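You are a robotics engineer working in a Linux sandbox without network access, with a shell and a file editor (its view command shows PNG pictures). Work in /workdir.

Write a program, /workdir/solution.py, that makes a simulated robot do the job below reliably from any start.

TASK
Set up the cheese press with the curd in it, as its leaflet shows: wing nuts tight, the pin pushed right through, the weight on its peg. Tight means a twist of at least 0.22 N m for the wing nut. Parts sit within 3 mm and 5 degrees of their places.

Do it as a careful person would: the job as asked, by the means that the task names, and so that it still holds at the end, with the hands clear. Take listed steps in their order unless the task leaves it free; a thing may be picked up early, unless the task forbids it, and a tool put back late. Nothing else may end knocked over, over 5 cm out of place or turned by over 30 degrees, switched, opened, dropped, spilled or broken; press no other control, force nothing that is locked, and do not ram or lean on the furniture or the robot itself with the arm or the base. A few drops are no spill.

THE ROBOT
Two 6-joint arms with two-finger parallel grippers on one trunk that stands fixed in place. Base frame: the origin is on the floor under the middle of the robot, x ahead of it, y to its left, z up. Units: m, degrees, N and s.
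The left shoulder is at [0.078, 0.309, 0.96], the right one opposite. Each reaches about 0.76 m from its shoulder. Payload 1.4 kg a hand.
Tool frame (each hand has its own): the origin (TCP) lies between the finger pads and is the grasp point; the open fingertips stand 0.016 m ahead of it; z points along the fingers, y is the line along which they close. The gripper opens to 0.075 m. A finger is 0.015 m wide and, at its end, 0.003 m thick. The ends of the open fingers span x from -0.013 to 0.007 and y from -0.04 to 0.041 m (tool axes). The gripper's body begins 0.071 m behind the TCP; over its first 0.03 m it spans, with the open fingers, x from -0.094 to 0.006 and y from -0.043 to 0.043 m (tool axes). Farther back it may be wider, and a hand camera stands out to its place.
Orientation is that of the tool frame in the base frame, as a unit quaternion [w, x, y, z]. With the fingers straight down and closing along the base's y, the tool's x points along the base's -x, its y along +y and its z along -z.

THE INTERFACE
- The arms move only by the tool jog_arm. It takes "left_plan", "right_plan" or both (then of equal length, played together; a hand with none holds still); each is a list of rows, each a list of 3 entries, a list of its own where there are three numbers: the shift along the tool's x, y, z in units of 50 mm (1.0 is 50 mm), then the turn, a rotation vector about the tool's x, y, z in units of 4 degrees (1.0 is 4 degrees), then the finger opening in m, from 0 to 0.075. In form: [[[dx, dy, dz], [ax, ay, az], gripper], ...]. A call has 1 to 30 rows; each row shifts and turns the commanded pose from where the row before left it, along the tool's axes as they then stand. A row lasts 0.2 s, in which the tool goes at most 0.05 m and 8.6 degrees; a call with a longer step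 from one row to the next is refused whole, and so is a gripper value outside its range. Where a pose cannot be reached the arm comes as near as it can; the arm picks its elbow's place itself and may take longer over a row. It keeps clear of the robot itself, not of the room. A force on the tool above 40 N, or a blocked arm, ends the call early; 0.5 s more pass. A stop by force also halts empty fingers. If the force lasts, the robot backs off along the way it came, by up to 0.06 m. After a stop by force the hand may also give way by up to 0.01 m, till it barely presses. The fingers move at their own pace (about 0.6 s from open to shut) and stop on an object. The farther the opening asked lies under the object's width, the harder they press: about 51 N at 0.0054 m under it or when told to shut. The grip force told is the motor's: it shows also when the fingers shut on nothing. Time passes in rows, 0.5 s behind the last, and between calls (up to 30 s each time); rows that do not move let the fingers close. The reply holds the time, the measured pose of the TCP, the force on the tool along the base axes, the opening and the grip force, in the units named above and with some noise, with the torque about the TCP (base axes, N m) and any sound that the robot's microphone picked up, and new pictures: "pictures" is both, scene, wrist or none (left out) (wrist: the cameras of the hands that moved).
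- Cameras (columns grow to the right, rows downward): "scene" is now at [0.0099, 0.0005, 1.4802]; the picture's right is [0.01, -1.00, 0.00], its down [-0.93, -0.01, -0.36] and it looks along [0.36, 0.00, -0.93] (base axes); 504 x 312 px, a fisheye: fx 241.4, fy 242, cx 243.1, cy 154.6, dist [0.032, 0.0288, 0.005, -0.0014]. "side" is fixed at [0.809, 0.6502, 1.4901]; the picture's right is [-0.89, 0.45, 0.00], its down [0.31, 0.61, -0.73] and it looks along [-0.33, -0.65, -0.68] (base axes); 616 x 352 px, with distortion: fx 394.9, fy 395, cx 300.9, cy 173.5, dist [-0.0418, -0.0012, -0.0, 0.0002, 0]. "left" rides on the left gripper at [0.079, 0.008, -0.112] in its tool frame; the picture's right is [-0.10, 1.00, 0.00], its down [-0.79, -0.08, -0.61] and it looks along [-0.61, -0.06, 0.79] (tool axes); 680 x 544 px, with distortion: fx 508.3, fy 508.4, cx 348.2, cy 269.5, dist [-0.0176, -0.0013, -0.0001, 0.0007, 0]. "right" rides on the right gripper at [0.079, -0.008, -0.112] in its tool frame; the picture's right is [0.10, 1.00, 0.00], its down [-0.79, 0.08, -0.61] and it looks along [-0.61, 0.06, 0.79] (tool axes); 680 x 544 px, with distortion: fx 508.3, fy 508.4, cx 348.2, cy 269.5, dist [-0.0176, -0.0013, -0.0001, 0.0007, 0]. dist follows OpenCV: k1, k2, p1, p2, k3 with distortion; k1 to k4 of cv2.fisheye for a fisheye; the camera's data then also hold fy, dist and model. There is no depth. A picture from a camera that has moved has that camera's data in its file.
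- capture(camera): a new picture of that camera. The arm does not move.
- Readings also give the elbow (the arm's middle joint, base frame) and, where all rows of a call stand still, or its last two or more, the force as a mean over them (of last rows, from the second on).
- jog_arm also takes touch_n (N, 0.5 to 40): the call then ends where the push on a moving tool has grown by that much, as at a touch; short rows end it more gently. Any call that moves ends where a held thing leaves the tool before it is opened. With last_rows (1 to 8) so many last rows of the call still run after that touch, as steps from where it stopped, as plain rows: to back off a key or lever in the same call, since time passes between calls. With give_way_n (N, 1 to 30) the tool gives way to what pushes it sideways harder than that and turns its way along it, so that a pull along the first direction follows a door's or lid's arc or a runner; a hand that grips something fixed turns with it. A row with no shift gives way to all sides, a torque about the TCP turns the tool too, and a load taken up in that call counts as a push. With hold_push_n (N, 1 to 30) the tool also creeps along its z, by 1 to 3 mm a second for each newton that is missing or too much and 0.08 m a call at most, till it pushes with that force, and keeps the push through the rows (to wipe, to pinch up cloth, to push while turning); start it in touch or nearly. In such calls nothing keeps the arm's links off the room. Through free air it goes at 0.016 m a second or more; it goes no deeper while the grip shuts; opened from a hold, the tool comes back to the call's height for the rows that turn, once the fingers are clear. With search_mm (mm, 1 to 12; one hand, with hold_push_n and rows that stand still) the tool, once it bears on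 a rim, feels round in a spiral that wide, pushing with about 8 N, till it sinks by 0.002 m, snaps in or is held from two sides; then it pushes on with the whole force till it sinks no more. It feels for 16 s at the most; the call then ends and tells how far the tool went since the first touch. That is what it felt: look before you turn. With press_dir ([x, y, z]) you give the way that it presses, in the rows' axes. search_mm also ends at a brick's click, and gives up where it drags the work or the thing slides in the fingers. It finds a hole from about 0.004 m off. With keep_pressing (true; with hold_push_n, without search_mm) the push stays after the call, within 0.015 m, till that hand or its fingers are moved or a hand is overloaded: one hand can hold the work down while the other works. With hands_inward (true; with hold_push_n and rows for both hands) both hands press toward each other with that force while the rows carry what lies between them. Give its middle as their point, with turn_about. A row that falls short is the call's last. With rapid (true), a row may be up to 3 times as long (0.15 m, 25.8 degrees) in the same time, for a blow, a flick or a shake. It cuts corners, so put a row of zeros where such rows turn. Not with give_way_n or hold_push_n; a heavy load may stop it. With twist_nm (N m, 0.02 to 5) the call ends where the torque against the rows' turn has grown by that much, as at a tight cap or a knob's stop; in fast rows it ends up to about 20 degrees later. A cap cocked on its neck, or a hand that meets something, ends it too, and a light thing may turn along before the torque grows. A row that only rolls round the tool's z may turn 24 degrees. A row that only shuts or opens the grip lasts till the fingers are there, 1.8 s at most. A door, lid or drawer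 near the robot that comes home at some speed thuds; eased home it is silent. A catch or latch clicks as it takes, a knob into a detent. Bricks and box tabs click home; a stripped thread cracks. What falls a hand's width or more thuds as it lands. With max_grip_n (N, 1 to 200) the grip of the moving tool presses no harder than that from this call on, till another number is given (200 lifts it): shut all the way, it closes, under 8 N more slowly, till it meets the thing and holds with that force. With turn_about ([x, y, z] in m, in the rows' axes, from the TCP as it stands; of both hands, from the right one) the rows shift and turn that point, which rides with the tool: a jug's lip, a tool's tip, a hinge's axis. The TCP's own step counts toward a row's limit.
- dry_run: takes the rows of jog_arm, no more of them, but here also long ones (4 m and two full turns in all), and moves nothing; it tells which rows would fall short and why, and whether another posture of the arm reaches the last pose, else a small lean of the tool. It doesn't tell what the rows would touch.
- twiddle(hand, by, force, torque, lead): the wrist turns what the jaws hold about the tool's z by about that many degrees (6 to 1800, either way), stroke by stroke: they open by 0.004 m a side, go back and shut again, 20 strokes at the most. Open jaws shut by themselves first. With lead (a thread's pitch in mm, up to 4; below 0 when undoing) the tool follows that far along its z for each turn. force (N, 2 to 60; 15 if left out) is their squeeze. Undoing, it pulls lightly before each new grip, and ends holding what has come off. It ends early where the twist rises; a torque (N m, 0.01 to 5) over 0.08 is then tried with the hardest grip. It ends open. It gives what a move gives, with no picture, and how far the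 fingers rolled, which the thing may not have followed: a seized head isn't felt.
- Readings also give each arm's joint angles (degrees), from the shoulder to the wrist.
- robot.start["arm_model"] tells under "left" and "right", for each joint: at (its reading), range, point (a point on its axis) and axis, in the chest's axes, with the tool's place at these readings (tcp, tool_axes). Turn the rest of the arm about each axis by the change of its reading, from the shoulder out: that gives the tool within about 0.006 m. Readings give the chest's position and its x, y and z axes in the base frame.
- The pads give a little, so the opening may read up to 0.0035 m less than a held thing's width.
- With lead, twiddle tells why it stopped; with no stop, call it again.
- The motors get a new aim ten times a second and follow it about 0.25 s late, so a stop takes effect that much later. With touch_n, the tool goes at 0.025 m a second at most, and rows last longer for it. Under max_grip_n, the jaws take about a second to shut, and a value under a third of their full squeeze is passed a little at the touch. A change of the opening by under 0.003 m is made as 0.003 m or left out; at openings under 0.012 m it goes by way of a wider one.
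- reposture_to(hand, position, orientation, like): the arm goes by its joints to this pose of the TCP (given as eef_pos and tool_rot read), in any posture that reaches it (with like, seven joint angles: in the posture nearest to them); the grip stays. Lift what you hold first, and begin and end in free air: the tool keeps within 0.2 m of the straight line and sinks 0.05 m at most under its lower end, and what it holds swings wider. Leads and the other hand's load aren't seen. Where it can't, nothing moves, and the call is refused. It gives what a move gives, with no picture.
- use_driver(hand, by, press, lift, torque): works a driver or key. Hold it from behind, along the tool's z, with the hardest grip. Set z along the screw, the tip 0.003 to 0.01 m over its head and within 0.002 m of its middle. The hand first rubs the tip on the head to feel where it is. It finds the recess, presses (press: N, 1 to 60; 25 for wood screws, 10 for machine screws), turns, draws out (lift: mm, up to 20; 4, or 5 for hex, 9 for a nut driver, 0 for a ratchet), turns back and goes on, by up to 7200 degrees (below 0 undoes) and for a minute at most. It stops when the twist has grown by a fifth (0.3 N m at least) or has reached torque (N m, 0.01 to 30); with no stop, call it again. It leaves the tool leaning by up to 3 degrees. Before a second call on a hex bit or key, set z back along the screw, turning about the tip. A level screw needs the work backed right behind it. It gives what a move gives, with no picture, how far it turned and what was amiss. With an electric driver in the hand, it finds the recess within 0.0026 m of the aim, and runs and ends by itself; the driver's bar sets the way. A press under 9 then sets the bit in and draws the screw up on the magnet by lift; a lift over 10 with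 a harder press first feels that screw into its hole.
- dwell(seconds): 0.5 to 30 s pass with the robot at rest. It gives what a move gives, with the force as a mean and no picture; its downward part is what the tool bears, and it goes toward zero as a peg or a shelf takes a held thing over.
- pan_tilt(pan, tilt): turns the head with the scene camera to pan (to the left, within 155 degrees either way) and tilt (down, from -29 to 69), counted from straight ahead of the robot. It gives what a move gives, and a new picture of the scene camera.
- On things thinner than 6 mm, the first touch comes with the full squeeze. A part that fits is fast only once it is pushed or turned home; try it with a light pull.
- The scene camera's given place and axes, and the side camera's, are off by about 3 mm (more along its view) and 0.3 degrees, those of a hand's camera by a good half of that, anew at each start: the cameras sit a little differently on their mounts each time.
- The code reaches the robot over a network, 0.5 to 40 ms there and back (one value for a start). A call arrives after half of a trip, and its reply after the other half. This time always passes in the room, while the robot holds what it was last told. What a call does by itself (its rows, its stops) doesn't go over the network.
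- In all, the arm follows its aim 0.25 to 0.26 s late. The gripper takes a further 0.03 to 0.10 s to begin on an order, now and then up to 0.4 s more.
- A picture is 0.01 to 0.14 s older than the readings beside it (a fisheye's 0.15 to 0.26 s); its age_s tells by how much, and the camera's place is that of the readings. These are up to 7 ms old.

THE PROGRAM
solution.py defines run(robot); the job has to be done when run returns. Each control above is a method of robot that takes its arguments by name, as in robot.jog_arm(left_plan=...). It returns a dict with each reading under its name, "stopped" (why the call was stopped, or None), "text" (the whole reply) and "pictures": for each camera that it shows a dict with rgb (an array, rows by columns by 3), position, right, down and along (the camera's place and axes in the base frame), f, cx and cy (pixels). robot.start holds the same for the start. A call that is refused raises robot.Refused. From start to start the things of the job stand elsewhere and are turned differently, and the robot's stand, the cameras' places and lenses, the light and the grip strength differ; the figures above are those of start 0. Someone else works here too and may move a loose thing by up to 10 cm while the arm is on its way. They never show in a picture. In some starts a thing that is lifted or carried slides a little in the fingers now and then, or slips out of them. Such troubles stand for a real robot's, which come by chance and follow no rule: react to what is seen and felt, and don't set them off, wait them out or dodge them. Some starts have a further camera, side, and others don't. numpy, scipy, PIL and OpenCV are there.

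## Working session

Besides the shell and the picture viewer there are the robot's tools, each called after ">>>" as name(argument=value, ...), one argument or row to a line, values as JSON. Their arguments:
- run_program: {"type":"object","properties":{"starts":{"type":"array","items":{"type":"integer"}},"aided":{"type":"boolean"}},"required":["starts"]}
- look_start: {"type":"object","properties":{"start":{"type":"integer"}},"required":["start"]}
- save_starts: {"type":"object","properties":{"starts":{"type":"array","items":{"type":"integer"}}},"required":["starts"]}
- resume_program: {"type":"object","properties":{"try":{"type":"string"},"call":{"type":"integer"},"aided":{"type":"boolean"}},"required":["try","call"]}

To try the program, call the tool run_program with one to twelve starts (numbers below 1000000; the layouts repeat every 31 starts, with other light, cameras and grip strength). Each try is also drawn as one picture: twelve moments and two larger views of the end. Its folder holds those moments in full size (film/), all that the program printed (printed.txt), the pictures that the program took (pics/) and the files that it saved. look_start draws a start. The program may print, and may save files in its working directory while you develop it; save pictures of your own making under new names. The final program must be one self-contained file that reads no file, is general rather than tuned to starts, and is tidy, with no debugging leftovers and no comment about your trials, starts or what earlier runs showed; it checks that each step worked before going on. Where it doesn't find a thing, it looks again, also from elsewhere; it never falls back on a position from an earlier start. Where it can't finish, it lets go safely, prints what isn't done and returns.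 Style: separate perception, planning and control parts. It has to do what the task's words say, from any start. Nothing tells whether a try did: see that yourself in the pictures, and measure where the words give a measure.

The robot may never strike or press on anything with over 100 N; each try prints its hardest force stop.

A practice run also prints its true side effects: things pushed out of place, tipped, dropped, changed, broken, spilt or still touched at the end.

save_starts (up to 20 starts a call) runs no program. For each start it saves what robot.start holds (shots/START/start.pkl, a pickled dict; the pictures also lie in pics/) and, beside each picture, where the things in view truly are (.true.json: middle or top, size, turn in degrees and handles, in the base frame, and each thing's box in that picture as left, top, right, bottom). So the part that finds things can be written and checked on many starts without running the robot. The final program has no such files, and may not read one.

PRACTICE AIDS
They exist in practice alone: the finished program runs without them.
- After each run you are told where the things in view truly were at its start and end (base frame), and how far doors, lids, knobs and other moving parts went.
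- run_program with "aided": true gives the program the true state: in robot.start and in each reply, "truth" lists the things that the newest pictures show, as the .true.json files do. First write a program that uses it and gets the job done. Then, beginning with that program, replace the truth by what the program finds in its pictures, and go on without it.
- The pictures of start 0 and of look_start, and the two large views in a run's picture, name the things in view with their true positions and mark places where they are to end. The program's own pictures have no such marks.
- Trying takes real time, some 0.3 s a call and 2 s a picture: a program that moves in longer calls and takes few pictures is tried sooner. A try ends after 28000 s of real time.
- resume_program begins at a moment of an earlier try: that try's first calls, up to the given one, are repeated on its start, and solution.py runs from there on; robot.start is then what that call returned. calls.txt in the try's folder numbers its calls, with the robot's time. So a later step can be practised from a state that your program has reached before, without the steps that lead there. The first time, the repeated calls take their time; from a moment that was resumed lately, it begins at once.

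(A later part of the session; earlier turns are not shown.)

View /workdir/tmp/a.png

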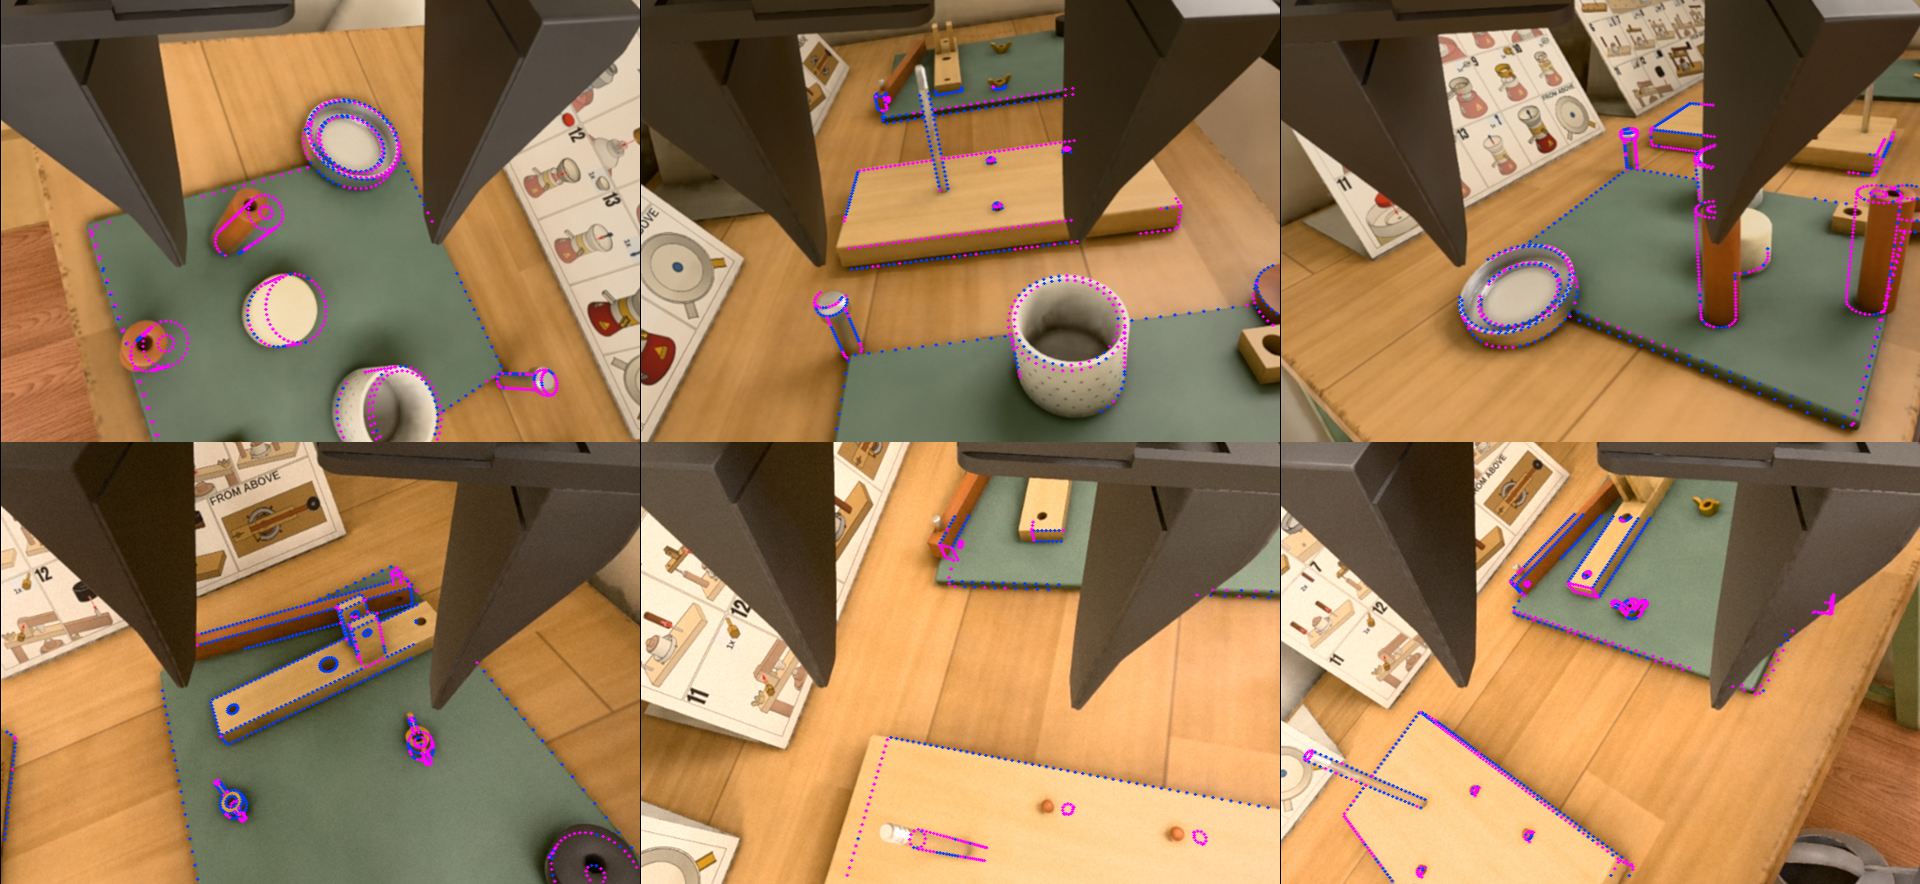

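```bash
cd /workdir/tmp && cat > p6.py <<'E'
from p4 import *
def field(v,sig):
    s=v.slopes; E=s[...,1:]/(s[...,:1]+0.03**2)
    return cv2.GaussianBlur(np.ascontiguousarray(E),(0,0),sig)
def perview(s):
    start,limbs,views=load(s); T=truth(s); things=[]
    for x in T:
        k=KIND[x['name']]
        if x['tilt']<1 and k not in('nut','pin','lever','bridge'): things.append(Thing(k,truth_poses(x)[0],spread_of([.5,.5,.3],[.01,.01,.4])))
    L,_,_=pickle.load(open(f'cal{s}.pkl','rb')); rng=np.random.default_rng(0); out=[]
    for h in HANDS: limbs[h].offsets.value=L[h][0]*[1,0,0,0,1,1]; limbs[h].offsets.value[3]=L[h][0][1:4].sum()
    for v in views[1:]:
        h=v.camera.parent; p=v.postures[h]; p.error.spread=np.array([.4,.3,.3,1.5,1.5,1.5])*DEG
        E=[v.edges_of(t,things) for t in things]; P=np.vstack([e[0] for e in E]); n=np.vstack([e[2] for e in E]); w=np.concatenate([e[3] for e in E])
        if len(P)<30: continue
        dn=np.c_[n[:,0]**2-n[:,1]**2,2*n[:,0]*n[:,1]]*w[:,None]
        mean=np.zeros(6); cov=np.diag(p.error.spread**2)
        for it,sig in enumerate((6,5,4,3,3,2,2)):
            F=field(v,sig); d=rng.multivariate_normal(mean,cov,900 if it==0 else 200)
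            C=limbs[h].chain.tool(p.joints()+d)@limbs[h].camera.local()
            sc=(sample(F,v.lens.project(carry(inverse(C),P)))*dn).sum((1,2))
            b=d[np.argsort(-sc)[:15]]; cov=0.2*cov+0.8*np.cov(b.T); mean=b.mean(0)
        p.error.value=mean; adjust([v],things,[p.error],things,(6,4))
    W=views[1:]
    free=[e for h in HANDS for e in (limbs[h].offsets,limbs[h].camera.error)]+[v.postures[v.camera.parent].error for v in W]+[t.error for t in things]
    cov=adjust(W,things,free,things,(6,4,3)); sd=np.sqrt(np.diag(cov))[24:24+96].reshape(-1,6)
    _,log,_=pickle.load(open(f'/workdir/runs/010_start{s}/survey.pkl','rb'))
    for v,l,e in zip(W,log[1:],sd):
        h=v.camera.parent; p=v.postures[h]; ms=matches_of([v],things,things,3); n=sum(m.weights.sum() for m in ms)
        sup=sum(m.support()*m.weights.sum() for m in ms)/max(n,1)
        ch=limbs[h].chain; centre=carry(ch.tool(p.read),[-0.04,0,-0.14]); ld=ch.screws(p.read).T@np.r_[-12*Z,np.cross(centre,-12*Z)]
        out.append((s,h,p.read,l[2][h][1],p.joints()-p.read,ld,sup,n,e))
    pickle.dump(out,open(f'pv{s}.pkl','wb')); print(s,*[np.round(limbs[h].camera.error.value[:3]/MM,1) for h in HANDS])
if __name__=='__main__':
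    for s in map(int,sys.argv[1:]): perview(s)
E
export OMP_NUM_THREADS=1 OPENBLAS_NUM_THREADS=1; python3 p6.py 0 1 2 3 5 7 > o1 2>&1 & python3 p6.py 11 16 19 21 27 30 > o2 2>&1; wait; cat o1 o2
python3 - <<'E'
from sv import *
np.set_printoptions(precision=1)
for s in (2,19):
  for _,h,q,hd,d,ld,sup,n,e in pickle.load(open(f'pv{s}.pkl','rb')):
    print(s,h[0],np.round(q/DEG).astype(int),hd.astype(int),'err',d/DEG,'pitch %.1f'%(d[1:4].sum()/DEG),'ld',ld[3:]*10,'%.2f %d'%(sup,n))
E
```

```text
0 [ 0.  -1.4 -3.1] [ 0.1 -0.9  0.1]
1 [ 0.2 -0.2 -2.5] [ 0.1 -1.4 -0.8]
2 [-4.2  1.   1.2] [ 1.2 -4.  -4.2]
3 [ 5.5 -3.4 -4.6] [ 1.6 -1.   0.7]
5 [-0.5  1.9 -2.1] [ 0.1 -1.   0.7]
7 [ 1.8 -2.3 -3.5] [ 1.7 -1.7  0.7]
11 [ 0.1 -1.2 -1.6] [-0.4 -3.2 -1.1]
16 [ 1.  -0.4 -3.7] [ 3.1  1.1 -1.5]
19 [ 0.  -0.6  0.8] [ 8.2 -1.8 -1.7]
21 [ 4.6 -3.3 -4.2] [-3.4  2.3  2.7]
27 [ 2.5  1.7 -2.6] [-0.  -2.1 -1.6]
30 [ 4.4 -5.  -1.6] [ 2.6 -2.6 -1. ]
2 l [-32  -2 101  78  65  37] [-1 -1  1  1 -1  1] err [ 1.8  2.5 -2.9  3.  -0.2  3.9] pitch 2.6 ld [ 0.3  1.6 -0.2] 0.81 316
2 l [ 12   8 105  62  69   1] [ 1  1  1 -1  1 -1] err [-0.6  1.9 -2.8  4.5 -0.   1.9] pitch 3.6 ld [ 0.6  1.1 -0.2] 0.81 364
2 l [ -1  25  80  63  73 -87] [-1  1 -1  1  1 -1] err [-0.7  2.3 -2.8  4.4 -0.7  1.3] pitch 3.8 ld [2.5 0.5 0.1] 0.78 398
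2 l [-19  26  77  70  79 -99] [-1  1 -1  1  1 -1] err [-0.3  2.4 -3.5  4.6 -0.7  2.2] pitch 3.6 ld [1.6 0.2 0.1] 0.78 421
2 l [ -53   20   89   67   63 -103] [-1 -1  1 -1 -1 -1] err [ 0.5  2.1 -2.2  3.8 -0.6  2.9] pitch 3.7 ld [0.9 1.  0.1] 0.71 307
2 l [ -22   49   33   79   88 -105] [ 1  1 -1  1  1 -1] err [-0.2  1.8 -2.8  5.  -0.9  2.1] pitch 4.1 ld [ 4.1 -0.3  0.2] 0.77 93
2 l [45 20 86 51 95 74] [ 1 -1  1 -1  1  1] err [-0.9  2.7 -3.2  4.6 -0.2  1.1] pitch 4.1 ld [ 4.4  0.2 -0.2] 0.79 313
2 l [62  1 99 67 94 78] [ 1 -1  1  1 -1  1] err [-1.8  2.3 -2.2  4.2 -0.1  0.5] pitch 4.2 ld [ 2.4  0.3 -0.1] 0.83 341
2 r [-11  15  89  73  79  10] [-1  1 -1 -1 -1  1] err [-0.5 -2.4  2.9 -3.7 -1.6  4.2] pitch -3.2 ld [ 0.   0.7 -0.1] 0.84 118
2 r [ -6  23  83  63 106  44] [ 1  1 -1 -1  1  1] err [-0.7 -2.2  2.7 -3.3 -1.7  4.3] pitch -2.8 ld [ 1.9 -0.5  0. ] 0.71 40
2 r [ 6 14 89 82 97 99] [ 1 -1  1  1 -1  1] err [-0.8 -2.   2.8 -3.6 -1.6  4.5] pitch -2.7 ld [-0.9  0.1  0. ] 0.82 94
2 r [ 27  38  57  69  86 102] [ 1  1 -1 -1 -1  1] err [-1.1 -1.7  3.2 -3.1 -2.7  3.9] pitch -1.6 ld [ 3.4  0.7 -0.1] 0.79 153
2 r [ 67  14  95  60 103  67] [ 1 -1  1 -1  1 -1] err [ 1.  -1.5  3.2 -3.2 -1.7  6. ] pitch -1.5 ld [ 2.1 -0.3 -0. ] 0.77 389
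2 r [ 38 -24 125  53  92  91] [-1 -1  1 -1 -1  1] err [-0.3 -2.3  2.7 -3.  -2.   3.8] pitch -2.6 ld [ 5.2  0.3 -0.2] 0.71 215
2 r [ 66 -12 127  50 127 -68] [ 1  1  1 -1  1 -1] err [ 0.9 -2.4  3.2 -2.3 -2.1  6.1] pitch -1.5 ld [ 2.6 -2.2  0.2] 0.65 331
2 r [-24  -1 102  67  94 -29] [-1  1 -1  1 -1  1] err [-1.2 -2.8  2.2 -3.2 -1.8  3.1] pitch -3.7 ld [ 2.  -0.4  0.1] 0.92 80
19 l [-33  -3 102  78  65  37] [-1 -1  1  1 -1  1] err [ 1.8  1.  -1.8  2.3  1.6  0.5] pitch 1.5 ld [ 0.2  1.6 -0.2] 0.74 343
19 l [ 12   8 105  61  70   1] [ 1  1  1 -1  1 -1] err [ 0.2  1.1 -1.9  2.8  1.9 -0.6] pitch 2.0 ld [ 0.7  1.1 -0.2] 0.76 293
19 l [ -1  25  79  63  73 -87] [-1  1 -1  1  1 -1] err [ 0.8  1.  -2.2  3.2  2.  -0.1] pitch 2.1 ld [2.5 0.4 0.1] 0.73 318
19 l [-19  26  77  70  79 -98] [-1  1 -1  1  1 -1] err [ 0.6  1.1 -2.3  3.3  1.4 -0.1] pitch 2.0 ld [1.6 0.1 0.1] 0.77 357
19 l [ -53   19   90   66   63 -103] [-1 -1  1 -1 -1 -1] err [ 0.9  0.9 -1.4  3.2  1.6 -0.1] pitch 2.8 ld [1.  1.  0.1] 0.69 468
19 l [ -22   49   33   79   88 -106] [ 1  1 -1  1  1 -1] err [ 0.8  0.6 -2.1  3.3  1.8  0.5] pitch 1.8 ld [ 4.1 -0.3  0.2] 0.69 181
19 l [45 21 86 52 95 74] [ 1 -1  1 -1  1  1] err [ 0.1  1.8 -2.2  2.8  2.2 -1.3] pitch 2.4 ld [ 4.2  0.2 -0.2] 0.79 232
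19 l [62  2 99 68 95 79] [ 1 -1  1  1  1  1] err [ 0.4  1.3 -1.7  2.7  2.5 -0.7] pitch 2.2 ld [ 2.3  0.2 -0.1] 0.69 283
19 r [-11  15  89  73  80  10] [-1  1 -1 -1 -1  1] err [ 0.2 -3.   1.8 -4.4  1.2  1.7] pitch -5.5 ld [ 0.1  0.6 -0.1] 0.79 144
19 r [ -6  23  83  64 105  44] [ 1  1 -1 -1  1  1] err [ 0.3 -2.9  1.7 -3.8  0.8  2.5] pitch -5.0 ld [ 1.9 -0.5  0. ] 0.28 28
19 r [ 5 13 90 81 97 99] [ 1 -1  1  1 -1  1] err [ 0.1 -3.   1.6 -3.5  1.   2.7] pitch -4.9 ld [-0.8  0.1  0. ] 0.91 90
19 r [ 67  14  95  61 103  67] [ 1  1  1 -1  1 -1] err [ 2.1 -2.1  2.  -5.1  0.3  4.5] pitch -5.2 ld [ 2.  -0.3 -0. ] 0.73 378
19 r [ 38 -24 125  52  92  91] [-1 -1  1 -1 -1  1] err [ 1.1 -3.3  1.4 -3.5  0.6  2.7] pitch -5.5 ld [ 5.4  0.3 -0.2] 0.77 264
19 r [-24   0 102  67  95 -29] [-1  1 -1  1  1 -1] err [ 0.4 -3.3  1.3 -4.3  1.2  2.4] pitch -6.2 ld [ 1.8 -0.5  0.1] 0.82 110
19 r [  18   17   92   56   91 -110] [ 1  1 -1 -1 -1 -1] err [ 0.4 -2.8  2.1 -3.5 -0.9  1.9] pitch -4.2 ld [ 3.3 -0.5  0.1] 0.56 228
19 r [15 50 37 76 77 93] [-1  1 -1  1 -1  1] err [ 0.1 -2.9  1.7 -3.7 -0.2  1.5] pitch -4.8 ld [ 3.4  1.1 -0.1] 0.74 52
```

```bash
cd /workdir/tmp && python3 - <<'E'
s=open('p6.py').read()
s=s.replace("    for h in HANDS: limbs[h].offsets.value=L[h][0]*[1,0,0,0,1,1]; limbs[h].offsets.value[3]=L[h][0][1:4].sum()",
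"""    for h in HANDS:
        limbs[h].offsets.value=np.median([o[4] for o in pickle.load(open(f'pv{s}.pkl','rb')) if o[1]==h],axis=0)-np.array([0,0,0,.6,0,0])*DEG; limbs[h].offsets.spread[:]=3*DEG""")
s=s.replace("np.array([.4,.3,.3,1.5,1.5,1.5])*DEG","np.array([.3,.2,.2,.6,.6,.6])*DEG")
s=s.replace("print(s,*[np","print(s,*[np.round(limbs[h].offsets.value/DEG,1) for h in HANDS],*[np")
open('p6.py','w').write(s)
E
export OMP_NUM_THREADS=1 OPENBLAS_NUM_THREADS=1; python3 p6.py 0 1 2 3 5 7 > o1 2>&1 & python3 p6.py 11 16 19 21 27 30 > o2 2>&1; wait;  python3 p6.py 0 1 2 3 5 7 > o1 2>&1 & python3 p6.py 11 16 19 21 27 30 > o2 2>&1; wait; cat o1 o2
cat > p7.py <<'E'
from sv import *
np.set_printoptions(precision=1)
for s in (2,19):
  for _,h,q,hd,d,ld,sup,n,e in pickle.load(open(f'pv{s}.pkl','rb')):
    print(s,h[0],np.round(q/DEG).astype(int),hd.astype(int),'err',d/DEG,'pitch %.1f'%(d[1:4].sum()/DEG),'ld',ld[3:]*10,'%.2f %d'%(sup,n))
E
python3 p7.py
```

```text
0 [ 1.1  0.1  0.1 -1.   2.7  0.1] [ 0.1 -0.2  0.4 -0.9  0.6 -0.1] [ 0.2 -1.5 -3.9] [-0.  -1.2 -0. ]
1 [-0.4  0.1  0.2 -0.4 -1.6 -3.2] [-0.5 -0.1  0.8 -1.  -1.2  0.6] [ 0.5 -0.5 -3. ] [-0.8 -0.4 -0.7]
2 [-0.5  2.3 -4.   4.9 -0.4  1.7] [-0.4 -2.2  3.8 -4.9 -2.1  4.5] [-3.1  0.6  5.9] [ 1.3 -4.6 -8.5]
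3 [ 0.6 -1.4  2.4 -3.8  2.2  2.1] [-0.6  0.3 -0.7  0.8 -1.1 -0.9] [ 5.6 -3.4 -7.9] [ 2.  -0.6  1.9]
5 [-0.6  0.6 -0.7  0.7 -0.9  2.2] [-0.6  1.1 -0.8  1.3 -0.6  0. ] [-0.3  1.7 -1.4] [ 0.2 -0.2  2.1]
7 [-0.4  0.1  0.5 -1.3 -1.1  0.7] [-0.  -0.3  0.6 -1.1 -0.3 -1.4] [ 2.  -2.5 -4.9] [ 2.6 -1.3 -1.4]
11 [ 0.6  0.2 -1.3  1.6  2.5  2.2] [-0.2  0.5  0.  -0.9 -1.4 -0.5] [ 0.5 -1.2 -0.5] [ 0.7 -3.  -2. ]
16 [-0.3  0.9 -1.6  1.4 -0.3  1.7] [ 1.6 -2.5  3.3 -5.4  2.  -0.8] [ 1.2 -0.5 -2.6] [ 2.6  2.1 -3.5]
19 [ 0.6  1.3 -2.8  3.2  2.  -0.4] [ 1.2 -3.8  2.6 -4.9  1.   3. ] [ 0.5 -1.4  3.7] [ 6.  -1.  -1.3]
21 [ 0.5 -1.3  2.5 -4.   1.4  2.2] [-0.4  1.2 -0.9  1.7  0.7 -1.6] [ 4.9 -2.8 -9.4] [-3.4  0.7  3.8]
27 [ 0.1  0.3 -1.   0.7  0.1 -2. ] [ 0.6 -0.5  1.3 -2.   1.9  3.3] [ 2.9  1.3 -2.1] [-0.1 -1.8 -2.9]
30 [ 0.7 -1.   1.9 -3.8  1.4  1.3] [-0.4 -1.   1.9 -2.9 -1.3  0.9] [ 4.3 -4.8 -5.1] [ 2.7 -2.2 -2.8]
2 l [-32  -2 101  78  65  37] [-1 -1  1  1 -1  1] err [ 1.1  2.7 -4.   4.2 -0.4  3.1] pitch 3.0 ld [ 0.3  1.6 -0.2] 0.81 318
2 l [ 12   8 105  62  69   1] [ 1  1  1 -1  1 -1] err [-1.   2.1 -4.   5.7 -0.   1.5] pitch 3.8 ld [ 0.6  1.1 -0.2] 0.79 393
2 l [ -1  25  80  63  73 -87] [-1  1 -1  1  1 -1] err [-0.7  2.3 -4.   5.6 -0.6  1.3] pitch 3.9 ld [2.5 0.5 0.1] 0.77 426
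2 l [-19  26  77  70  79 -99] [-1  1 -1  1  1 -1] err [-0.3  2.4 -4.5  5.7 -0.7  2.1] pitch 3.6 ld [1.6 0.2 0.1] 0.77 489
2 l [ -53   20   89   67   63 -103] [-1 -1  1 -1 -1 -1] err [ 0.3  2.2 -3.5  5.1 -0.4  2.7] pitch 3.8 ld [0.9 1.  0.1] 0.70 322
2 l [ -22   49   33   79   88 -105] [ 1  1 -1  1  1 -1] err [-0.4  2.  -4.1  6.1 -1.2  2. ] pitch 4.0 ld [ 4.1 -0.3  0.2] 0.77 118
2 l [45 20 86 51 95 74] [ 1 -1  1 -1  1  1] err [-1.   2.5 -4.1  5.8 -0.3  1.1] pitch 4.2 ld [ 4.4  0.2 -0.2] 0.79 324
2 l [62  1 99 67 94 78] [ 1 -1  1  1 -1  1] err [-1.7  2.5 -3.7  5.7  0.   0.7] pitch 4.5 ld [ 2.4  0.3 -0.1] 0.82 386
2 r [-11  15  89  73  79  10] [-1  1 -1 -1 -1  1] err [-0.3 -2.3  3.9 -4.8 -1.7  4.3] pitch -3.3 ld [ 0.   0.7 -0.1] 0.84 116
2 r [ -6  23  83  63 106  44] [ 1  1 -1 -1  1  1] err [-0.8 -2.4  3.8 -4.4 -1.8  4.2] pitch -3.0 ld [ 1.9 -0.5  0. ] 0.71 40
2 r [ 6 14 89 82 97 99] [ 1 -1  1  1 -1  1] err [-0.7 -2.3  3.8 -4.5 -1.7  4.5] pitch -3.0 ld [-0.9  0.1  0. ] 0.84 84
2 r [ 27  38  57  69  86 102] [ 1  1 -1 -1 -1  1] err [-1.  -1.7  4.2 -4.3 -2.6  3.8] pitch -1.8 ld [ 3.4  0.7 -0.1] 0.79 151
2 r [ 67  14  95  60 103  67] [ 1 -1  1 -1  1 -1] err [ 0.5 -1.5  4.  -4.3 -2.2  5.5] pitch -1.8 ld [ 2.1 -0.3 -0. ] 0.75 345
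2 r [ 38 -24 125  53  92  91] [-1 -1  1 -1 -1  1] err [-0.1 -2.5  3.6 -3.9 -1.9  4.1] pitch -2.8 ld [ 5.2  0.3 -0.2] 0.75 210
2 r [ 66 -12 127  50 127 -68] [ 1  1  1 -1  1 -1] err [ 0.1 -2.3  3.9 -3.7 -2.4  5.2] pitch -2.0 ld [ 2.6 -2.2  0.2] 0.63 334
2 r [-24  -1 102  67  94 -29] [-1  1 -1  1 -1  1] err [-1.  -2.8  3.4 -4.5 -1.8  3.3] pitch -3.8 ld [ 2.  -0.4  0.1] 0.90 75
19 l [-33  -3 102  78  65  37] [-1 -1  1  1 -1  1] err [ 1.3  1.3 -2.7  3.3  1.6  0. ] pitch 1.9 ld [ 0.2  1.6 -0.2] 0.74 347
19 l [ 12   8 105  61  70   1] [ 1  1  1 -1  1 -1] err [ 0.1  1.2 -2.8  3.8  2.  -0.8] pitch 2.2 ld [ 0.7  1.1 -0.2] 0.78 299
19 l [ -1  25  79  63  73 -87] [-1  1 -1  1  1 -1] err [ 0.7  1.1 -2.9  3.9  2.  -0.1] pitch 2.1 ld [2.5 0.4 0.1] 0.71 347
19 l [-19  26  77  70  79 -98] [-1  1 -1  1  1 -1] err [ 0.7  1.1 -3.   3.8  1.6 -0. ] pitch 1.9 ld [1.6 0.1 0.1] 0.75 377
19 l [ -53   19   90   66   63 -103] [-1 -1  1 -1 -1 -1] err [ 0.8  1.3 -2.5  4.1  1.7 -0.2] pitch 2.8 ld [1.  1.  0.1] 0.68 481
19 l [ -22   49   33   79   88 -106] [ 1  1 -1  1  1 -1] err [ 0.7  0.8 -3.   3.9  1.5  0.5] pitch 1.7 ld [ 4.1 -0.3  0.2] 0.70 190
19 l [45 21 86 52 95 74] [ 1 -1  1 -1  1  1] err [ 0.1  1.8 -2.8  3.6  2.2 -1.2] pitch 2.5 ld [ 4.2  0.2 -0.2] 0.80 245
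19 l [62  2 99 68 95 79] [ 1 -1  1  1  1  1] err [ 0.3  1.4 -2.8  3.7  2.4 -0.8] pitch 2.4 ld [ 2.3  0.2 -0.1] 0.70 292
19 r [-11  15  89  73  80  10] [-1  1 -1 -1 -1  1] err [ 0.7 -4.   2.8 -4.7  1.6  2.3] pitch -5.9 ld [ 0.1  0.6 -0.1] 0.79 142
19 r [ -6  23  83  64 105  44] [ 1  1 -1 -1  1  1] err [ 0.7 -3.9  2.6 -4.3  1.3  2.7] pitch -5.6 ld [ 1.9 -0.5  0. ] 0.63 27
19 r [ 5 13 90 81 97 99] [ 1 -1  1  1 -1  1] err [ 0.7 -3.8  2.7 -4.3  1.3  3.1] pitch -5.4 ld [-0.8  0.1  0. ] 0.91 90
19 r [ 67  14  95  61 103  67] [ 1  1  1 -1  1 -1] err [ 2.2 -2.9  2.9 -5.4  0.   4.3] pitch -5.5 ld [ 2.  -0.3 -0. ] 0.73 376
19 r [ 38 -24 125  52  92  91] [-1 -1  1 -1 -1  1] err [ 1.5 -4.1  2.3 -4.2  0.9  2.9] pitch -6.0 ld [ 5.4  0.3 -0.2] 0.77 260
19 r [-24   0 102  67  95 -29] [-1  1 -1  1  1 -1] err [ 0.8 -4.2  2.4 -4.8  1.6  2.7] pitch -6.5 ld [ 1.8 -0.5  0.1] 0.76 116
19 r [  18   17   92   56   91 -110] [ 1  1 -1 -1 -1 -1] err [ 1.7 -3.9  2.9 -3.6  1.1  3.2] pitch -4.6 ld [ 3.3 -0.5  0.1] 0.67 213
19 r [15 50 37 76 77 93] [-1  1 -1  1 -1  1] err [ 1.1 -3.9  2.7 -4.   0.9  2.3] pitch -5.2 ld [ 3.4  1.1 -0.1] 0.74 49
```

```bash
cd /workdir/tmp && cat > p8.py <<'E'
from p4 import *
def free_views(s):
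    start,limbs,views=load(s); T=truth(s); things=[]
    for x in T:
        k=KIND[x['name']]
        if x['tilt']<1 and k not in('nut','pin','lever','bridge'): things.append(Thing(k,truth_poses(x)[0],spread_of([.4,.4,.3],[.01,.01,.3])))
    pv=pickle.load(open(f'pv{s}.pkl','rb')); M={l.split()[0]:l for l in open('o1').readlines()+open('o2').readlines()}[str(s)]
    nums=np.array(M.replace('[',' ').replace(']',' ').split()[13:],float).reshape(2,3)*MM
    W=views[1:]; rec=[]
    for v,o in zip(W,pv):
        h=o[1]; ch=limbs[h].chain; mount=limbs[h].camera.guess
        C=ch.tool(o[2]+o[4])@shift(nums[HANDS.index(h)])@mount
        v.camera=Frame(C,spread_of(5,1)); v.postures[h].error.value=o[2]+o[4]-v.postures[h].joints(); rec.append((h,o[2],o[3],ch.tool(o[2]),mount))
    cov=adjust(W,things,[v.camera.error for v in W]+[t.error for t in things],things,(5,4,3,3)); sd=np.sqrt(np.diag(cov))[:96].reshape(-1,6)
    out=[]
    for i,(v,r) in enumerate(zip(W,rec)):
        ms=matches_of([v],things,things,3); n=sum(m.weights.sum() for m in ms); sup=sum(m.support()*m.weights.sum() for m in ms)/max(n,1)
        out.append(r+(v.pose(),cov[6*i:6*i+6,6*i:6*i+6],sup,n))
    pickle.dump(out,open(f'fv{s}.pkl','wb'))
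if __name__=='__main__':
    for s in map(int,sys.argv[1:]): free_views(s)
E
export OMP_NUM_THREADS=1 OPENBLAS_NUM_THREADS=1; python3 p8.py 0 1 2 3 5 7 & python3 p8.py 11 16 19 21 27 30; wait
cat > p9.py <<'E'
from sv import *
np.set_printoptions(precision=1)
for s in (2,19,21):
  for h,q,hd,Tr,mount,C,cov,sup,n in pickle.load(open(f'fv{s}.pkl','rb')):
    if n<200: continue
    Tt=C@inverse(mount); w=rotation_vector(Tt@inverse(Tr)); d=Tt[:3,3]-Tr[:3,3]
    A=rotation(Z*np.arctan2(*(Tr[:2,3]-[0.06,0.3 if h=='left' else -0.3])[::-1]))
    print(s,h[0],np.round(q/DEG).astype(int),'rot world',w/DEG,'arm',w@A/DEG,'tool',w@Tr[:3,:3]/DEG,'| pos world',d/MM,'arm',d@A/MM,'tool',d@Tr[:3,:3]/MM,'%.2f'%sup)
E
python3 p9.py
```

```text
2 l [-32  -2 101  78  65  37] rot world [-2.5  3.5  1.7] arm [-1.9  3.9  1.7] tool [-1.8  2.6 -3.3] | pos world [ 7.1 -5.8  2.5] arm [ 5.9 -7.   2.5] tool [ 3.  -8.9  1.6] 0.82
2 l [ 12   8 105  62  69   1] rot world [0.6 4.3 2.3] arm [-1.2  4.1  2.3] tool [ 0.   3.2 -3.7] | pos world [0.2 2.2 3.4] arm [-0.7  2.1  3.4] tool [-0.1  0.8 -4. ] 0.80
2 l [ -1  25  80  63  73 -87] rot world [-1.   4.3  1.8] arm [-1.   4.4  1.8] tool [ 3.7 -0.3 -3.1] | pos world [-6.1 -1.4 -4.6] arm [-6.1 -1.4 -4.6] tool [ 0.1 -7.   3.4] 0.76
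2 l [-19  26  77  70  79 -99] rot world [-2.2  3.8  2.2] arm [-0.8  4.3  2.2] tool [ 3.6 -1.2 -3.1] | pos world [-4.  -5.9 -3. ] arm [-5.8 -4.2 -3. ] tool [-4.7 -5.4  3.1] 0.77
2 l [ -53   20   89   67   63 -103] rot world [-4.3  2.6  2. ] arm [-1.   4.9  2. ] tool [ 3.3 -1.2 -4.1] | pos world [  2.  -12.7  -2.7] arm [ -8.  -10.1  -2.7] tool [-9.1 -7.3  6. ] 0.71
2 l [45 20 86 51 95 74] rot world [2.2 3.6 1.8] arm [-1.3  4.   1.8] tool [-4.   1.5 -1.7] | pos world [ 5.7 10.2 -6.7] arm [-3.9 11.  -6.7] tool [-8.8  8.2  5.9] 0.81
2 l [62  1 99 67 94 78] rot world [3.4 2.1 2.2] arm [-0.7  3.9  2.2] tool [-4.1  0.7 -2. ] | pos world [ 8.8 12.7 -4.5] arm [-8.5 13.  -4.5] tool [-11.6  10.5   3.8] 0.82
2 r [ 67  14  95  60 103  67] rot world [ 3.7  1.3 -4.6] arm [ 2.6 -2.9 -4.6] tool [-2.3  0.9  5.5] | pos world [-13.6   3.9  -1.9] arm [-1.7 14.1 -1.9] tool [13.7  3.6 -1.7] 0.77
2 r [ 38 -24 125  53  92  91] rot world [ 4.5 -0.2 -3.1] arm [ 3.  -3.4 -3.1] tool [-2.7  1.8  4.4] | pos world [-9.6  1.9  4.5] arm [-5.3  8.3  4.5] tool [ 7.1 -4.  -7. ] 0.76
2 r [ 66 -12 127  50 127 -68] rot world [ 6.2  0.6 -3.4] arm [ 5.4 -3.3 -3.4] tool [ 0.9 -2.7  6.5] | pos world [-13.1  -1.4  -8.8] arm [-11.3   6.8  -8.8] tool [-9.1 12.9 -1.4] 0.71
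19 l [-33  -3 102  78  65  37] rot world [ 0.5  2.2 -1.1] arm [ 1.   2.1 -1.1] tool [-2.4  0.6  0.4] | pos world [-0.3 -6.8  1.4] arm [-1.6 -6.6  1.4] tool [ 6.5 -2.3  0.9] 0.74
19 l [ 12   8 105  61  70   1] rot world [ 2.2  1.3 -0.7] arm [ 1.5  2.1 -0.7] tool [-1.8  1.9  0.2] | pos world [-1.1  4.1  1.1] arm [-2.6  3.3  1.1] tool [ 1.7  3.1 -2.5] 0.75
19 l [ -1  25  79  63  73 -87] rot world [ 2.1  2.3 -0.6] arm [ 2.1  2.3 -0.6] tool [2.4 2.1 0.3] | pos world [-3.7  0.   2.2] arm [-3.7  0.1  2.2] tool [-0.6 -3.2 -2.8] 0.72
19 l [-19  26  77  70  79 -98] rot world [ 0.8  2.7 -0.6] arm [ 1.6  2.3 -0.6] tool [2.6 1.1 0.4] | pos world [-2.9 -1.7  2. ] arm [-3.4 -0.6  2. ] tool [-1.6 -2.9 -2.2] 0.77
19 l [ -53   19   90   66   63 -103] rot world [-1.2  2.8 -0.8] arm [ 1.3  2.8 -0.8] tool [ 3.   0.8 -0.4] | pos world [-4.6 -8.4 -2.7] arm [-9.3 -2.2 -2.7] tool [-2.5 -9.3  2.4] 0.69
19 l [45 21 86 52 95 74] rot world [ 3.5  0.1 -0.5] arm [ 2.2  2.8 -0.5] tool [-3.  -1.3  1.5] | pos world [ 4.4  5.1 -5.1] arm [-0.9  6.7 -5.1] tool [-5.5  4.   5.2] 0.81
19 l [62  2 99 68 95 79] rot world [ 3.3 -1.3 -0.8] arm [ 2.5  2.5 -0.8] tool [-2.6 -2.   1.5] | pos world [ 3.7  5.5 -1.6] arm [-3.7  5.5 -1.6] tool [-5.   4.4  1.4] 0.70
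19 r [ 67  14  95  61 103  67] rot world [ 6.  -2.  -2.3] arm [ 0.4 -6.3 -2.3] tool [-5.2 -2.2  3.7] | pos world [-16.1  18.8   4.7] arm [11.3 22.1  4.7] tool [14.7 19.1 -7.5] 0.72
19 r [ 38 -24 125  52  92  91] rot world [ 4.2 -4.2 -1.7] arm [-0.  -5.9 -1.7] tool [-5.8  0.1  2.1] | pos world [-4.2 10.5 14.1] arm [ 4.6 10.3 14.1] tool [ 10.6   9.  -11.6] 0.81
21 l [-32  -2 101  78  65  37] rot world [ 1.6 -0.9  1.3] arm [ 1.5 -1.2  1.3] tool [ 0.4 -2.2 -0.4] | pos world [-2.4  7.2  3.9] arm [-1.   7.5  3.9] tool [-4.7  2.8 -6.5] 0.83
21 l [ 12   8 105  61  69   1] rot world [ 0.6 -2.3  2. ] arm [ 1.5 -1.9  2. ] tool [-1.2 -2.7 -1. ] | pos world [-2.2  0.2  4.8] arm [-2.1 -0.7  4.8] tool [ 1.8 -2.  -4.6] 0.78
21 l [ -1  25  79  64  73 -87] rot world [ 0.7 -2.2  1.8] arm [ 0.7 -2.2  1.8] tool [-2.6  0.9 -0.9] | pos world [-4.9  1.7  6.8] arm [-4.9  1.7  6.8] tool [-0.3 -3.4 -7.8] 0.77
21 l [-19  26  77  70  79 -99] rot world [ 1.5 -1.9  2. ] arm [ 0.7 -2.3  2. ] tool [-2.4  1.4 -1.4] | pos world [-4.5  5.   7.2] arm [-2.5  6.2  7.2] tool [ 4.2 -2.5 -8.5] 0.80
21 l [ -53   19   90   67   63 -103] rot world [ 1.3 -0.   1.6] arm [ 0.9 -1.   1.6] tool [-1.4  1.3 -0.9] | pos world [-9.2  9.3  2.2] arm [ 0.6 13.1  2.2] tool [10.8 -0.5 -7.8] 0.74
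21 l [ -22   50   30   80   88 -105] rot world [ 0.7 -2.1  2.3] arm [-0.3 -2.1  2.3] tool [-2.   1.2 -2.2] | pos world [-4.1  6.   6.4] arm [-1.1  7.2  6.4] tool [ 6.9 -1.2 -6.7] 0.71
21 l [45 20 86 51 95 74] rot world [-1.6 -2.1  1.9] arm [ 0.5 -2.6  1.9] tool [ 2.1 -1.7 -1.8] | pos world [-3.8 -6.7  9.2] arm [ 2.6 -7.3  9.2] tool [ 5.  -7.2 -8.3] 0.78
21 l [63  3 98 68 95 79] rot world [-2.1 -2.2  1.9] arm [ 1.2 -2.8  1.9] tool [ 2.4 -1.9 -1.9] | pos world [-6.5 -9.9  6.4] arm [ 6.7 -9.7  6.4] tool [ 8.2 -8.8 -5.9] 0.83
21 r [ 67  13  96  60 103  67] rot world [-4.  -0.7  0.9] arm [-2.2  3.4  0.9] tool [ 3.5 -0.7 -2.1] | pos world [ 12.7 -12.5  -7.9] arm [ -6.6 -16.5  -7.9] tool [-10.4 -13.   10.2] 0.79
21 r [ 38 -24 126  53  92  91] rot world [-3.6  1.1  0.9] arm [-1.7  3.3  0.9] tool [ 3.  -1.6 -1.9] | pos world [  5.6  -8.7 -10.1] arm [ -2.3 -10.1 -10.1] tool [-10.1  -5.1   9. ] 0.84
```

```bash
cd /workdir/tmp && cat > p10.py <<'E'
from sv import *
np.set_printoptions(precision=1)
st=pickle.load(open('/workdir/shots/0/start.pkl','rb')); CH={h:Chain(st,h) for h in HANDS}
def fit(model,show=False,sp=np.array([.1,.05,.05,.2,.2,.2])*DEG):
  tot=[];XS=[]
  for s in STARTS:
    F=pickle.load(open(f'fv{s}.pkl','rb'))
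    for h in HANDS:
        D=[f for f in F if f[0]==h and f[7]>0.62 and f[8]>100]; ch=CH[h]
        pri=np.r_[np.full(6,3*DEG),spread_of(2,.2),spread_of(model.get('bs',1e-3),model.get('bt',1e-3)),spread_of(model.get('ts',1e-3),model.get('tt',1e-3)),np.full(6,model.get('play',1e-4)*DEG),np.full(6,model.get('sag',1e-4)*DEG),np.full(6,model.get('gain',1e-6))]
        def res(x,f):
            _,q,hd,Tr,mount,C,cov,_,_=f
            centre=carry(Tr,[-0.04,0,-0.14]); ld=ch.screws(q).T@np.r_[-12*Z,np.cross(centre,-12*Z)]
            qq=q+x[:6]-(Limb.PLAY+x[24:30])*hd+(Limb.SAG+x[30:36]*[1,.1,.2,1,1,1])*ld+Limb.SLACK*np.tanh(ld/0.1)+x[36:42]*(q-np.array([0,20,90,70,90,0])*DEG)
            P=shift(x[12:15])@turn(x[15:18],ch.foot)@ch.tool(qq)@shift(x[18:21])@turn(x[21:24])@shift(x[6:9])@mount@turn(x[9:12])
            S=ch.screws(q); S[:3]+=np.cross(S[3:].T,C[:3,3]).T
            L=np.linalg.cholesky(np.linalg.inv(cov+S@np.diag(sp**2)@S.T+np.diag(spread_of(.3,.02)**2))).T
            return L@np.r_[P[:3,3]-C[:3,3],rotation_vector(P@inverse(C))]
        x=np.zeros(len(pri)); act=np.flatnonzero(pri>1e-4)
        R=lambda x:np.concatenate([res(x,f) for f in D]+[x/pri])
        r=R(x); J=np.stack([(R(x+np.eye(len(x))[k]*1e-5)-r)/1e-5 for k in act],1)
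        for it in range(3): x[act]-=np.linalg.lstsq(J,R(x),rcond=None)[0]
        r=R(x); ev=r@r+np.linalg.slogdet((J*pri[act]).T@(J*pri[act]))[1]; tot.append((r@r,6*len(D),ev)); XS.append(x)
        if show: print(s,h[0],len(D),'chi %.0f'%(r@r),x[:6]/DEG,'mount',x[6:9]/MM,'base',x[12:15]/MM,x[15:18]/DEG,'tool',x[18:21]/MM)
  print(model,np.sum(tot,0),flush=True); return np.array(XS)
if __name__=='__main__':
  fit({}); fit(dict(bs=20),True); fit(dict(bs=20,bt=1)); fit(dict(ts=15)); fit(dict(bs=20,ts=10)); fit(dict(bs=20,play=.15)); fit(dict(bs=20,sag=.5)); fit(dict(bs=20,gain=.01))
E
python3 p10.py
```

```text
{} [6127.9  984.  7473.1]
0 l 8 chi 91 [ 0.8  0.7 -0.5 -1.   2.5 -0.2] mount [-1.3  0.1 -0.6] base [-5.3 -2.   3.5] [0. 0. 0.] tool [0. 0. 0.]
0 r 6 chi 101 [-0.3  0.1  0.5 -1.4  0.5 -0.6] mount [-1.3 -2.5 -0.1] base [-3.4  3.   1.6] [0. 0. 0.] tool [0. 0. 0.]
1 l 8 chi 127 [-0.6  0.3 -0.7  0.4 -1.6 -3.3] mount [ 0.9 -0.2 -2. ] base [-0.6 -0.8 -1.3] [0. 0. 0.] tool [0. 0. 0.]
1 r 6 chi 40 [-0.6  0.1  2.3 -2.6 -1.3  0.8] mount [-0.2 -0.8 -1.5] base [0.8 0.3 7.2] [0. 0. 0.] tool [0. 0. 0.]
2 l 8 chi 67 [-0.2  0.4 -2.2  5.2 -0.4  1.9] mount [ 0.  -2.3 -0.3] base [13.   1.7 -9.4] [0. 0. 0.] tool [0. 0. 0.]
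2 r 5 chi 93 [-0.5 -0.7 -2.7 -0.2 -2.1  4.4] mount [ 1.9 -0.1 -2.5] base [-11.6  -6.  -18.6] [0. 0. 0.] tool [0. 0. 0.]
3 l 8 chi 82 [ 0.4  0.4 -0.1 -3.3  2.1  1.9] mount [ 1.4 -0.4  0.2] base [-14.2  -0.7   6.5] [0. 0. 0.] tool [0. 0. 0.]
3 r 6 chi 134 [-0.6  0.3 -1.   1.4 -1.1 -1.1] mount [ 3.5 -0.3 -2. ] base [ 3.9 -0.1 -5.7] [0. 0. 0.] tool [0. 0. 0.]
5 l 7 chi 148 [-0.7  0.3 -1.9  2.4 -0.9  2.2] mount [0.3 0.7 1.4] base [ 1.8  0.9 -4.9] [0. 0. 0.] tool [0. 0. 0.]
5 r 6 chi 60 [-0.6 -0.4  0.4  1.8 -0.7 -0.1] mount [ 2.4 -1.5  0.3] base [10.2  2.1 -4.3] [0. 0. 0.] tool [0. 0. 0.]
7 l 8 chi 154 [-0.6  0.9 -0.3 -1.3 -1.3  0.5] mount [ 0.5 -1.3 -0.3] base [-6.2  0.1  5.4] [0. 0. 0.] tool [0. 0. 0.]
7 r 8 chi 130 [-0.2  0.2 -0.9 -0.1 -0.4 -1.4] mount [ 2.  -1.1 -1. ] base [-3.5  0.7 -3.7] [0. 0. 0.] tool [0. 0. 0.]
11 l 8 chi 64 [ 0.7 -0.2 -0.7  1.4  2.5  2.3] mount [ 1.2 -1.6 -3.1] base [ 2.8  0.2 -2. ] [0. 0. 0.] tool [0. 0. 0.]
11 r 4 chi 50 [-0.1  1.1 -2.3  0.7 -1.3 -0.3] mount [-1.1 -2.3 -1.1] base [-3.8 -1.6 -7.3] [0. 0. 0.] tool [0. 0. 0.]
16 l 8 chi 188 [-0.4  0.8  0.4 -0.4 -0.5  1.4] mount [ 0.9 -0.1 -2.4] base [ 0.7 -0.5  8.3] [0. 0. 0.] tool [0. 0. 0.]
16 r 6 chi 293 [  0.3  -0.1   5.2 -10.3   1.3  -2.1] mount [ 0.  -0.7 -5.1] base [-15.4   4.8  17. ] [0. 0. 0.] tool [0. 0. 0.]
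19 l 8 chi 140 [ 0.2  0.3 -0.7  2.2  1.9 -0.8] mount [ 2.6 -0.7 -1.8] base [ 6.6 -4.2 -1.3] [0. 0. 0.] tool [0. 0. 0.]
19 r 5 chi 113 [ 0.2 -0.7  1.  -7.   0.1  2.4] mount [ 0.5 -0.6  1.9] base [-22.4  -2.5   6.3] [0. 0. 0.] tool [0. 0. 0.]
21 l 8 chi 78 [ 0.5  0.3  0.5 -3.9  1.3  2.2] mount [ 0.9 -1.4 -0.8] base [-13.5   3.4   7.9] [0. 0. 0.] tool [0. 0. 0.]
21 r 3 chi 36 [-0.  -0.3  2.  -0.   1.5 -1.5] mount [-2.8  0.6  0.3] base [9.4 3.8 1.7] [0. 0. 0.] tool [0. 0. 0.]
27 l 8 chi 80 [-0.   0.4 -1.5  1.1  0.1 -2.2] mount [ 2.9  1.5 -0.8] base [-1.1 -0.2 -0.9] [0. 0. 0.] tool [0. 0. 0.]
27 r 7 chi 137 [ 0.8 -0.2  2.8 -3.8  1.9  3.4] mount [-1.  -1.7  0.7] base [-2.8 -0.5 12. ] [0. 0. 0.] tool [0. 0. 0.]
30 l 8 chi 154 [ 0.1  0.8 -0.4 -3.4  1.1  0.6] mount [ 0.3  0.  -0.7] base [-15.4  -2.1   4.6] [0. 0. 0.] tool [0. 0. 0.]
30 r 7 chi 110 [-0.3 -0.5  0.3 -1.9 -1.3  0.9] mount [ 2.  -1.4  0.2] base [-5.4 -1.8 -1.5] [0. 0. 0.] tool [0. 0. 0.]
{'bs': 20} [2668.5  984.  4409. ]
{'bs': 20, 'bt': 1} [1710.4  984.  3655.6]
{'ts': 15} [5398.   984.  7021.1]
{'bs': 20, 'ts': 10} [2582.3  984.  4529.8]
{'bs': 20, 'play': 0.15} [1770.4  984.  3733. ]
{'bs': 20, 'sag': 0.5} [2463.8  984.  4237.4]
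{'bs': 20, 'gain': 0.01} [2004.7  984.  4038.4]
```

```bash
cd /workdir/tmp && cat > p11.py <<'E'
from p10 import *
np.set_printoptions(precision=2)
def stats(X):
    for n,sl,u in(('off',slice(0,6),DEG),('mount',slice(6,9),MM),('mrot',slice(9,12),DEG),('bs',slice(12,15),MM),('bt',slice(15,18),DEG),('play',slice(24,30),DEG),('sag',slice(30,36),DEG),('gain',slice(36,42),.01)):
        if np.abs(X[:,sl]).max()>0: print('  ',n,'L',X[0::2,sl].mean(0)/u,'R',X[1::2,sl].mean(0)/u,'sd',X[:,sl].std(0)/u)
if sys.argv[1]=='a':
    X=fit(dict(bs=12,bt=.5,play=.15)); stats(X); print(np.c_[X[:,:6]/DEG,X[:,12:15]/MM,X[:,15:18]/DEG].round(1))
    fit(dict(bs=12,play=.15,gain=.01))
else:
    stats(fit(dict(bs=12,bt=.5,play=.15,sag=.5,gain=.01)))
E
export OMP_NUM_THREADS=1 OPENBLAS_NUM_THREADS=1; python3 p11.py a > o3 & python3 p11.py b; wait; cat o3
```

```text
{'bs': 12, 'bt': 0.5, 'play': 0.15, 'sag': 0.5, 'gain': 0.01} [ 923.88  984.   3183.69]
   off L [ 0.16  0.65  0.01 -0.32  0.47  0.81] R [-0.04 -0.17  0.41 -1.07 -0.36  0.63] sd [0.43 0.77 1.06 2.29 1.47 1.86]
   mount L [ 0.36 -0.85 -1.53] R [-0.   -0.78 -0.21] sd [1.29 0.96 1.17]
   mrot L [-0.01 -0.03 -0.  ] R [-0.01  0.02  0.04] sd [0.08 0.11 0.09]
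   bs L [-0.45  1.16  1.64] R [-1.19 -0.87 -2.37] sd [8.27 2.88 5.5 ]
   bt L [ 0.14 -0.65 -0.  ] R [-0.19 -0.47 -0.  ] sd [0.29 0.32 0.01]
   play L [-0.09  0.03 -0.04 -0.1  -0.14 -0.11] R [-0.04  0.03 -0.05 -0.05 -0.14 -0.16] sd [0.07 0.04 0.05 0.06 0.05 0.09]
   sag L [-0.    0.06 -0.08 -0.43  0.02  0.01] R [-0.    0.09 -0.04 -0.41 -0.01 -0.  ] sd [0.   0.09 0.12 0.26 0.07 0.01]
   gain L [ 0.01  0.65 -0.03  0.96  0.01  0.22] R [ 0.34  0.78 -0.21  0.44  0.3   0.03] sd [0.38 0.71 0.45 0.47 0.34 0.16]
{'bs': 12, 'bt': 0.5, 'play': 0.15} [1290.67  984.   3299.1 ]
   off L [ 0.13  0.73 -0.24 -0.34  0.51  0.74] R [-0.02  0.08  0.81 -1.98 -0.53  0.62] sd [0.41 0.67 1.38 2.8  1.5  1.87]
   mount L [ 0.49 -0.62 -1.16] R [ 0.15 -0.81 -0.27] sd [1.37 0.87 1.32]
   mrot L [-0.02 -0.04 -0.02] R [ 0.02 -0.    0.02] sd [0.09 0.11 0.08]
   bs L [-1.2   0.63  1.69] R [-2.3  -1.9   1.09] sd [8.46 3.05 5.64]
   bt L [ 0.08 -0.59 -0.  ] R [-0.35 -0.55 -0.  ] sd [0.38 0.31 0.01]
   play L [-0.07  0.01 -0.01 -0.13 -0.16 -0.22] R [-0.06 -0.05  0.04 -0.11 -0.17 -0.21] sd [0.08 0.1  0.06 0.08 0.05 0.08]
[[  0.9   0.8  -0.1  -1.5   2.4  -0.   -4.6  -0.8   4.9   0.1  -0.3  -0. ]
 [ -0.1   0.5   0.   -0.6   0.6  -0.3  -1.5   1.6  -0.5   0.1  -0.8  -0. ]
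 [ -0.4   0.6  -0.3   0.1  -1.8  -3.    1.2   0.7  -2.    0.3  -0.7   0. ]
 [ -0.5   0.2   2.5  -2.7  -1.6   0.9   1.7  -0.8   7.2  -0.2  -0.5  -0. ]
 [ -0.1   0.4  -1.9   5.1  -0.5   2.   13.6   2.4  -9.2   0.1  -0.2   0. ]
 [ -0.2  -0.5  -1.4  -1.6  -2.7   4.9 -10.8  -9.9 -10.3  -0.7  -0.7  -0. ]
 [  0.4   0.6   0.3  -3.6   2.    2.  -13.4  -0.5   7.1   0.   -0.3  -0. ]
 [ -0.3   0.6   0.3   0.3  -1.6  -0.8   5.   -3.2   1.2  -0.6  -0.9  -0. ]
 [ -0.4   0.7  -1.1   1.8  -0.9   2.6   4.8   3.2  -4.8   0.2  -1.    0. ]
 [ -0.5  -0.2   0.8   1.5  -0.9   0.   10.8   0.7  -3.1  -0.4  -0.5  -0. ]
 [ -0.4   1.4   0.3  -1.6  -1.4   0.8  -3.5   1.9   4.8   0.1  -1.1   0. ]
 [ -0.1   0.7  -0.3  -0.6  -0.5  -1.3  -2.1  -0.8  -2.   -0.1  -0.8  -0. ]
 [  0.7  -0.1  -0.1   0.9   2.5   2.3   2.9  -0.2   0.7  -0.1  -0.1  -0. ]
 [  0.1   1.5  -1.8   0.3  -1.5   0.1  -2.1  -3.9  -5.3  -0.2  -0.8   0. ]
 [ -0.2   1.3   0.7  -0.4  -0.6   1.8   3.2   2.    6.7   0.3  -1.    0. ]
 [  0.3  -1.1   3.9  -8.6   0.5  -1.8 -13.6   1.6  10.8  -1.3   0.1   0. ]
 [  0.3   0.8  -0.5   2.    1.9  -0.7   7.5  -3.6  -1.    0.   -0.7  -0. ]
 [  0.5  -1.2   0.5  -5.9  -0.2   2.9 -19.1  -5.5   2.5  -0.8  -0.2   0. ]
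 [  0.5   0.6   0.7  -4.1   1.3   2.2 -12.9   2.6   8.7  -0.2  -0.5  -0. ]
 [  0.1   0.4   1.9  -0.1   1.3  -1.3  10.6   2.1   3.   -0.1  -0.6   0. ]
 [  0.1   0.6  -0.9   0.6  -0.1  -1.9  -0.2   1.7   0.8   0.2  -0.4  -0. ]
 [  0.8   0.5   3.   -3.9   1.9   3.3  -1.6  -0.4  11.4   0.3  -0.8   0. ]
 [  0.2   1.    0.   -3.5   1.2   0.8 -13.   -1.9   3.7  -0.1  -0.8  -0. ]
 [ -0.2  -0.4   0.3  -1.9  -1.5   1.   -5.   -4.2  -1.6  -0.4  -0.2  -0. ]]
{'bs': 12, 'play': 0.15, 'gain': 0.01} [1335.49  984.   3473.24]
```

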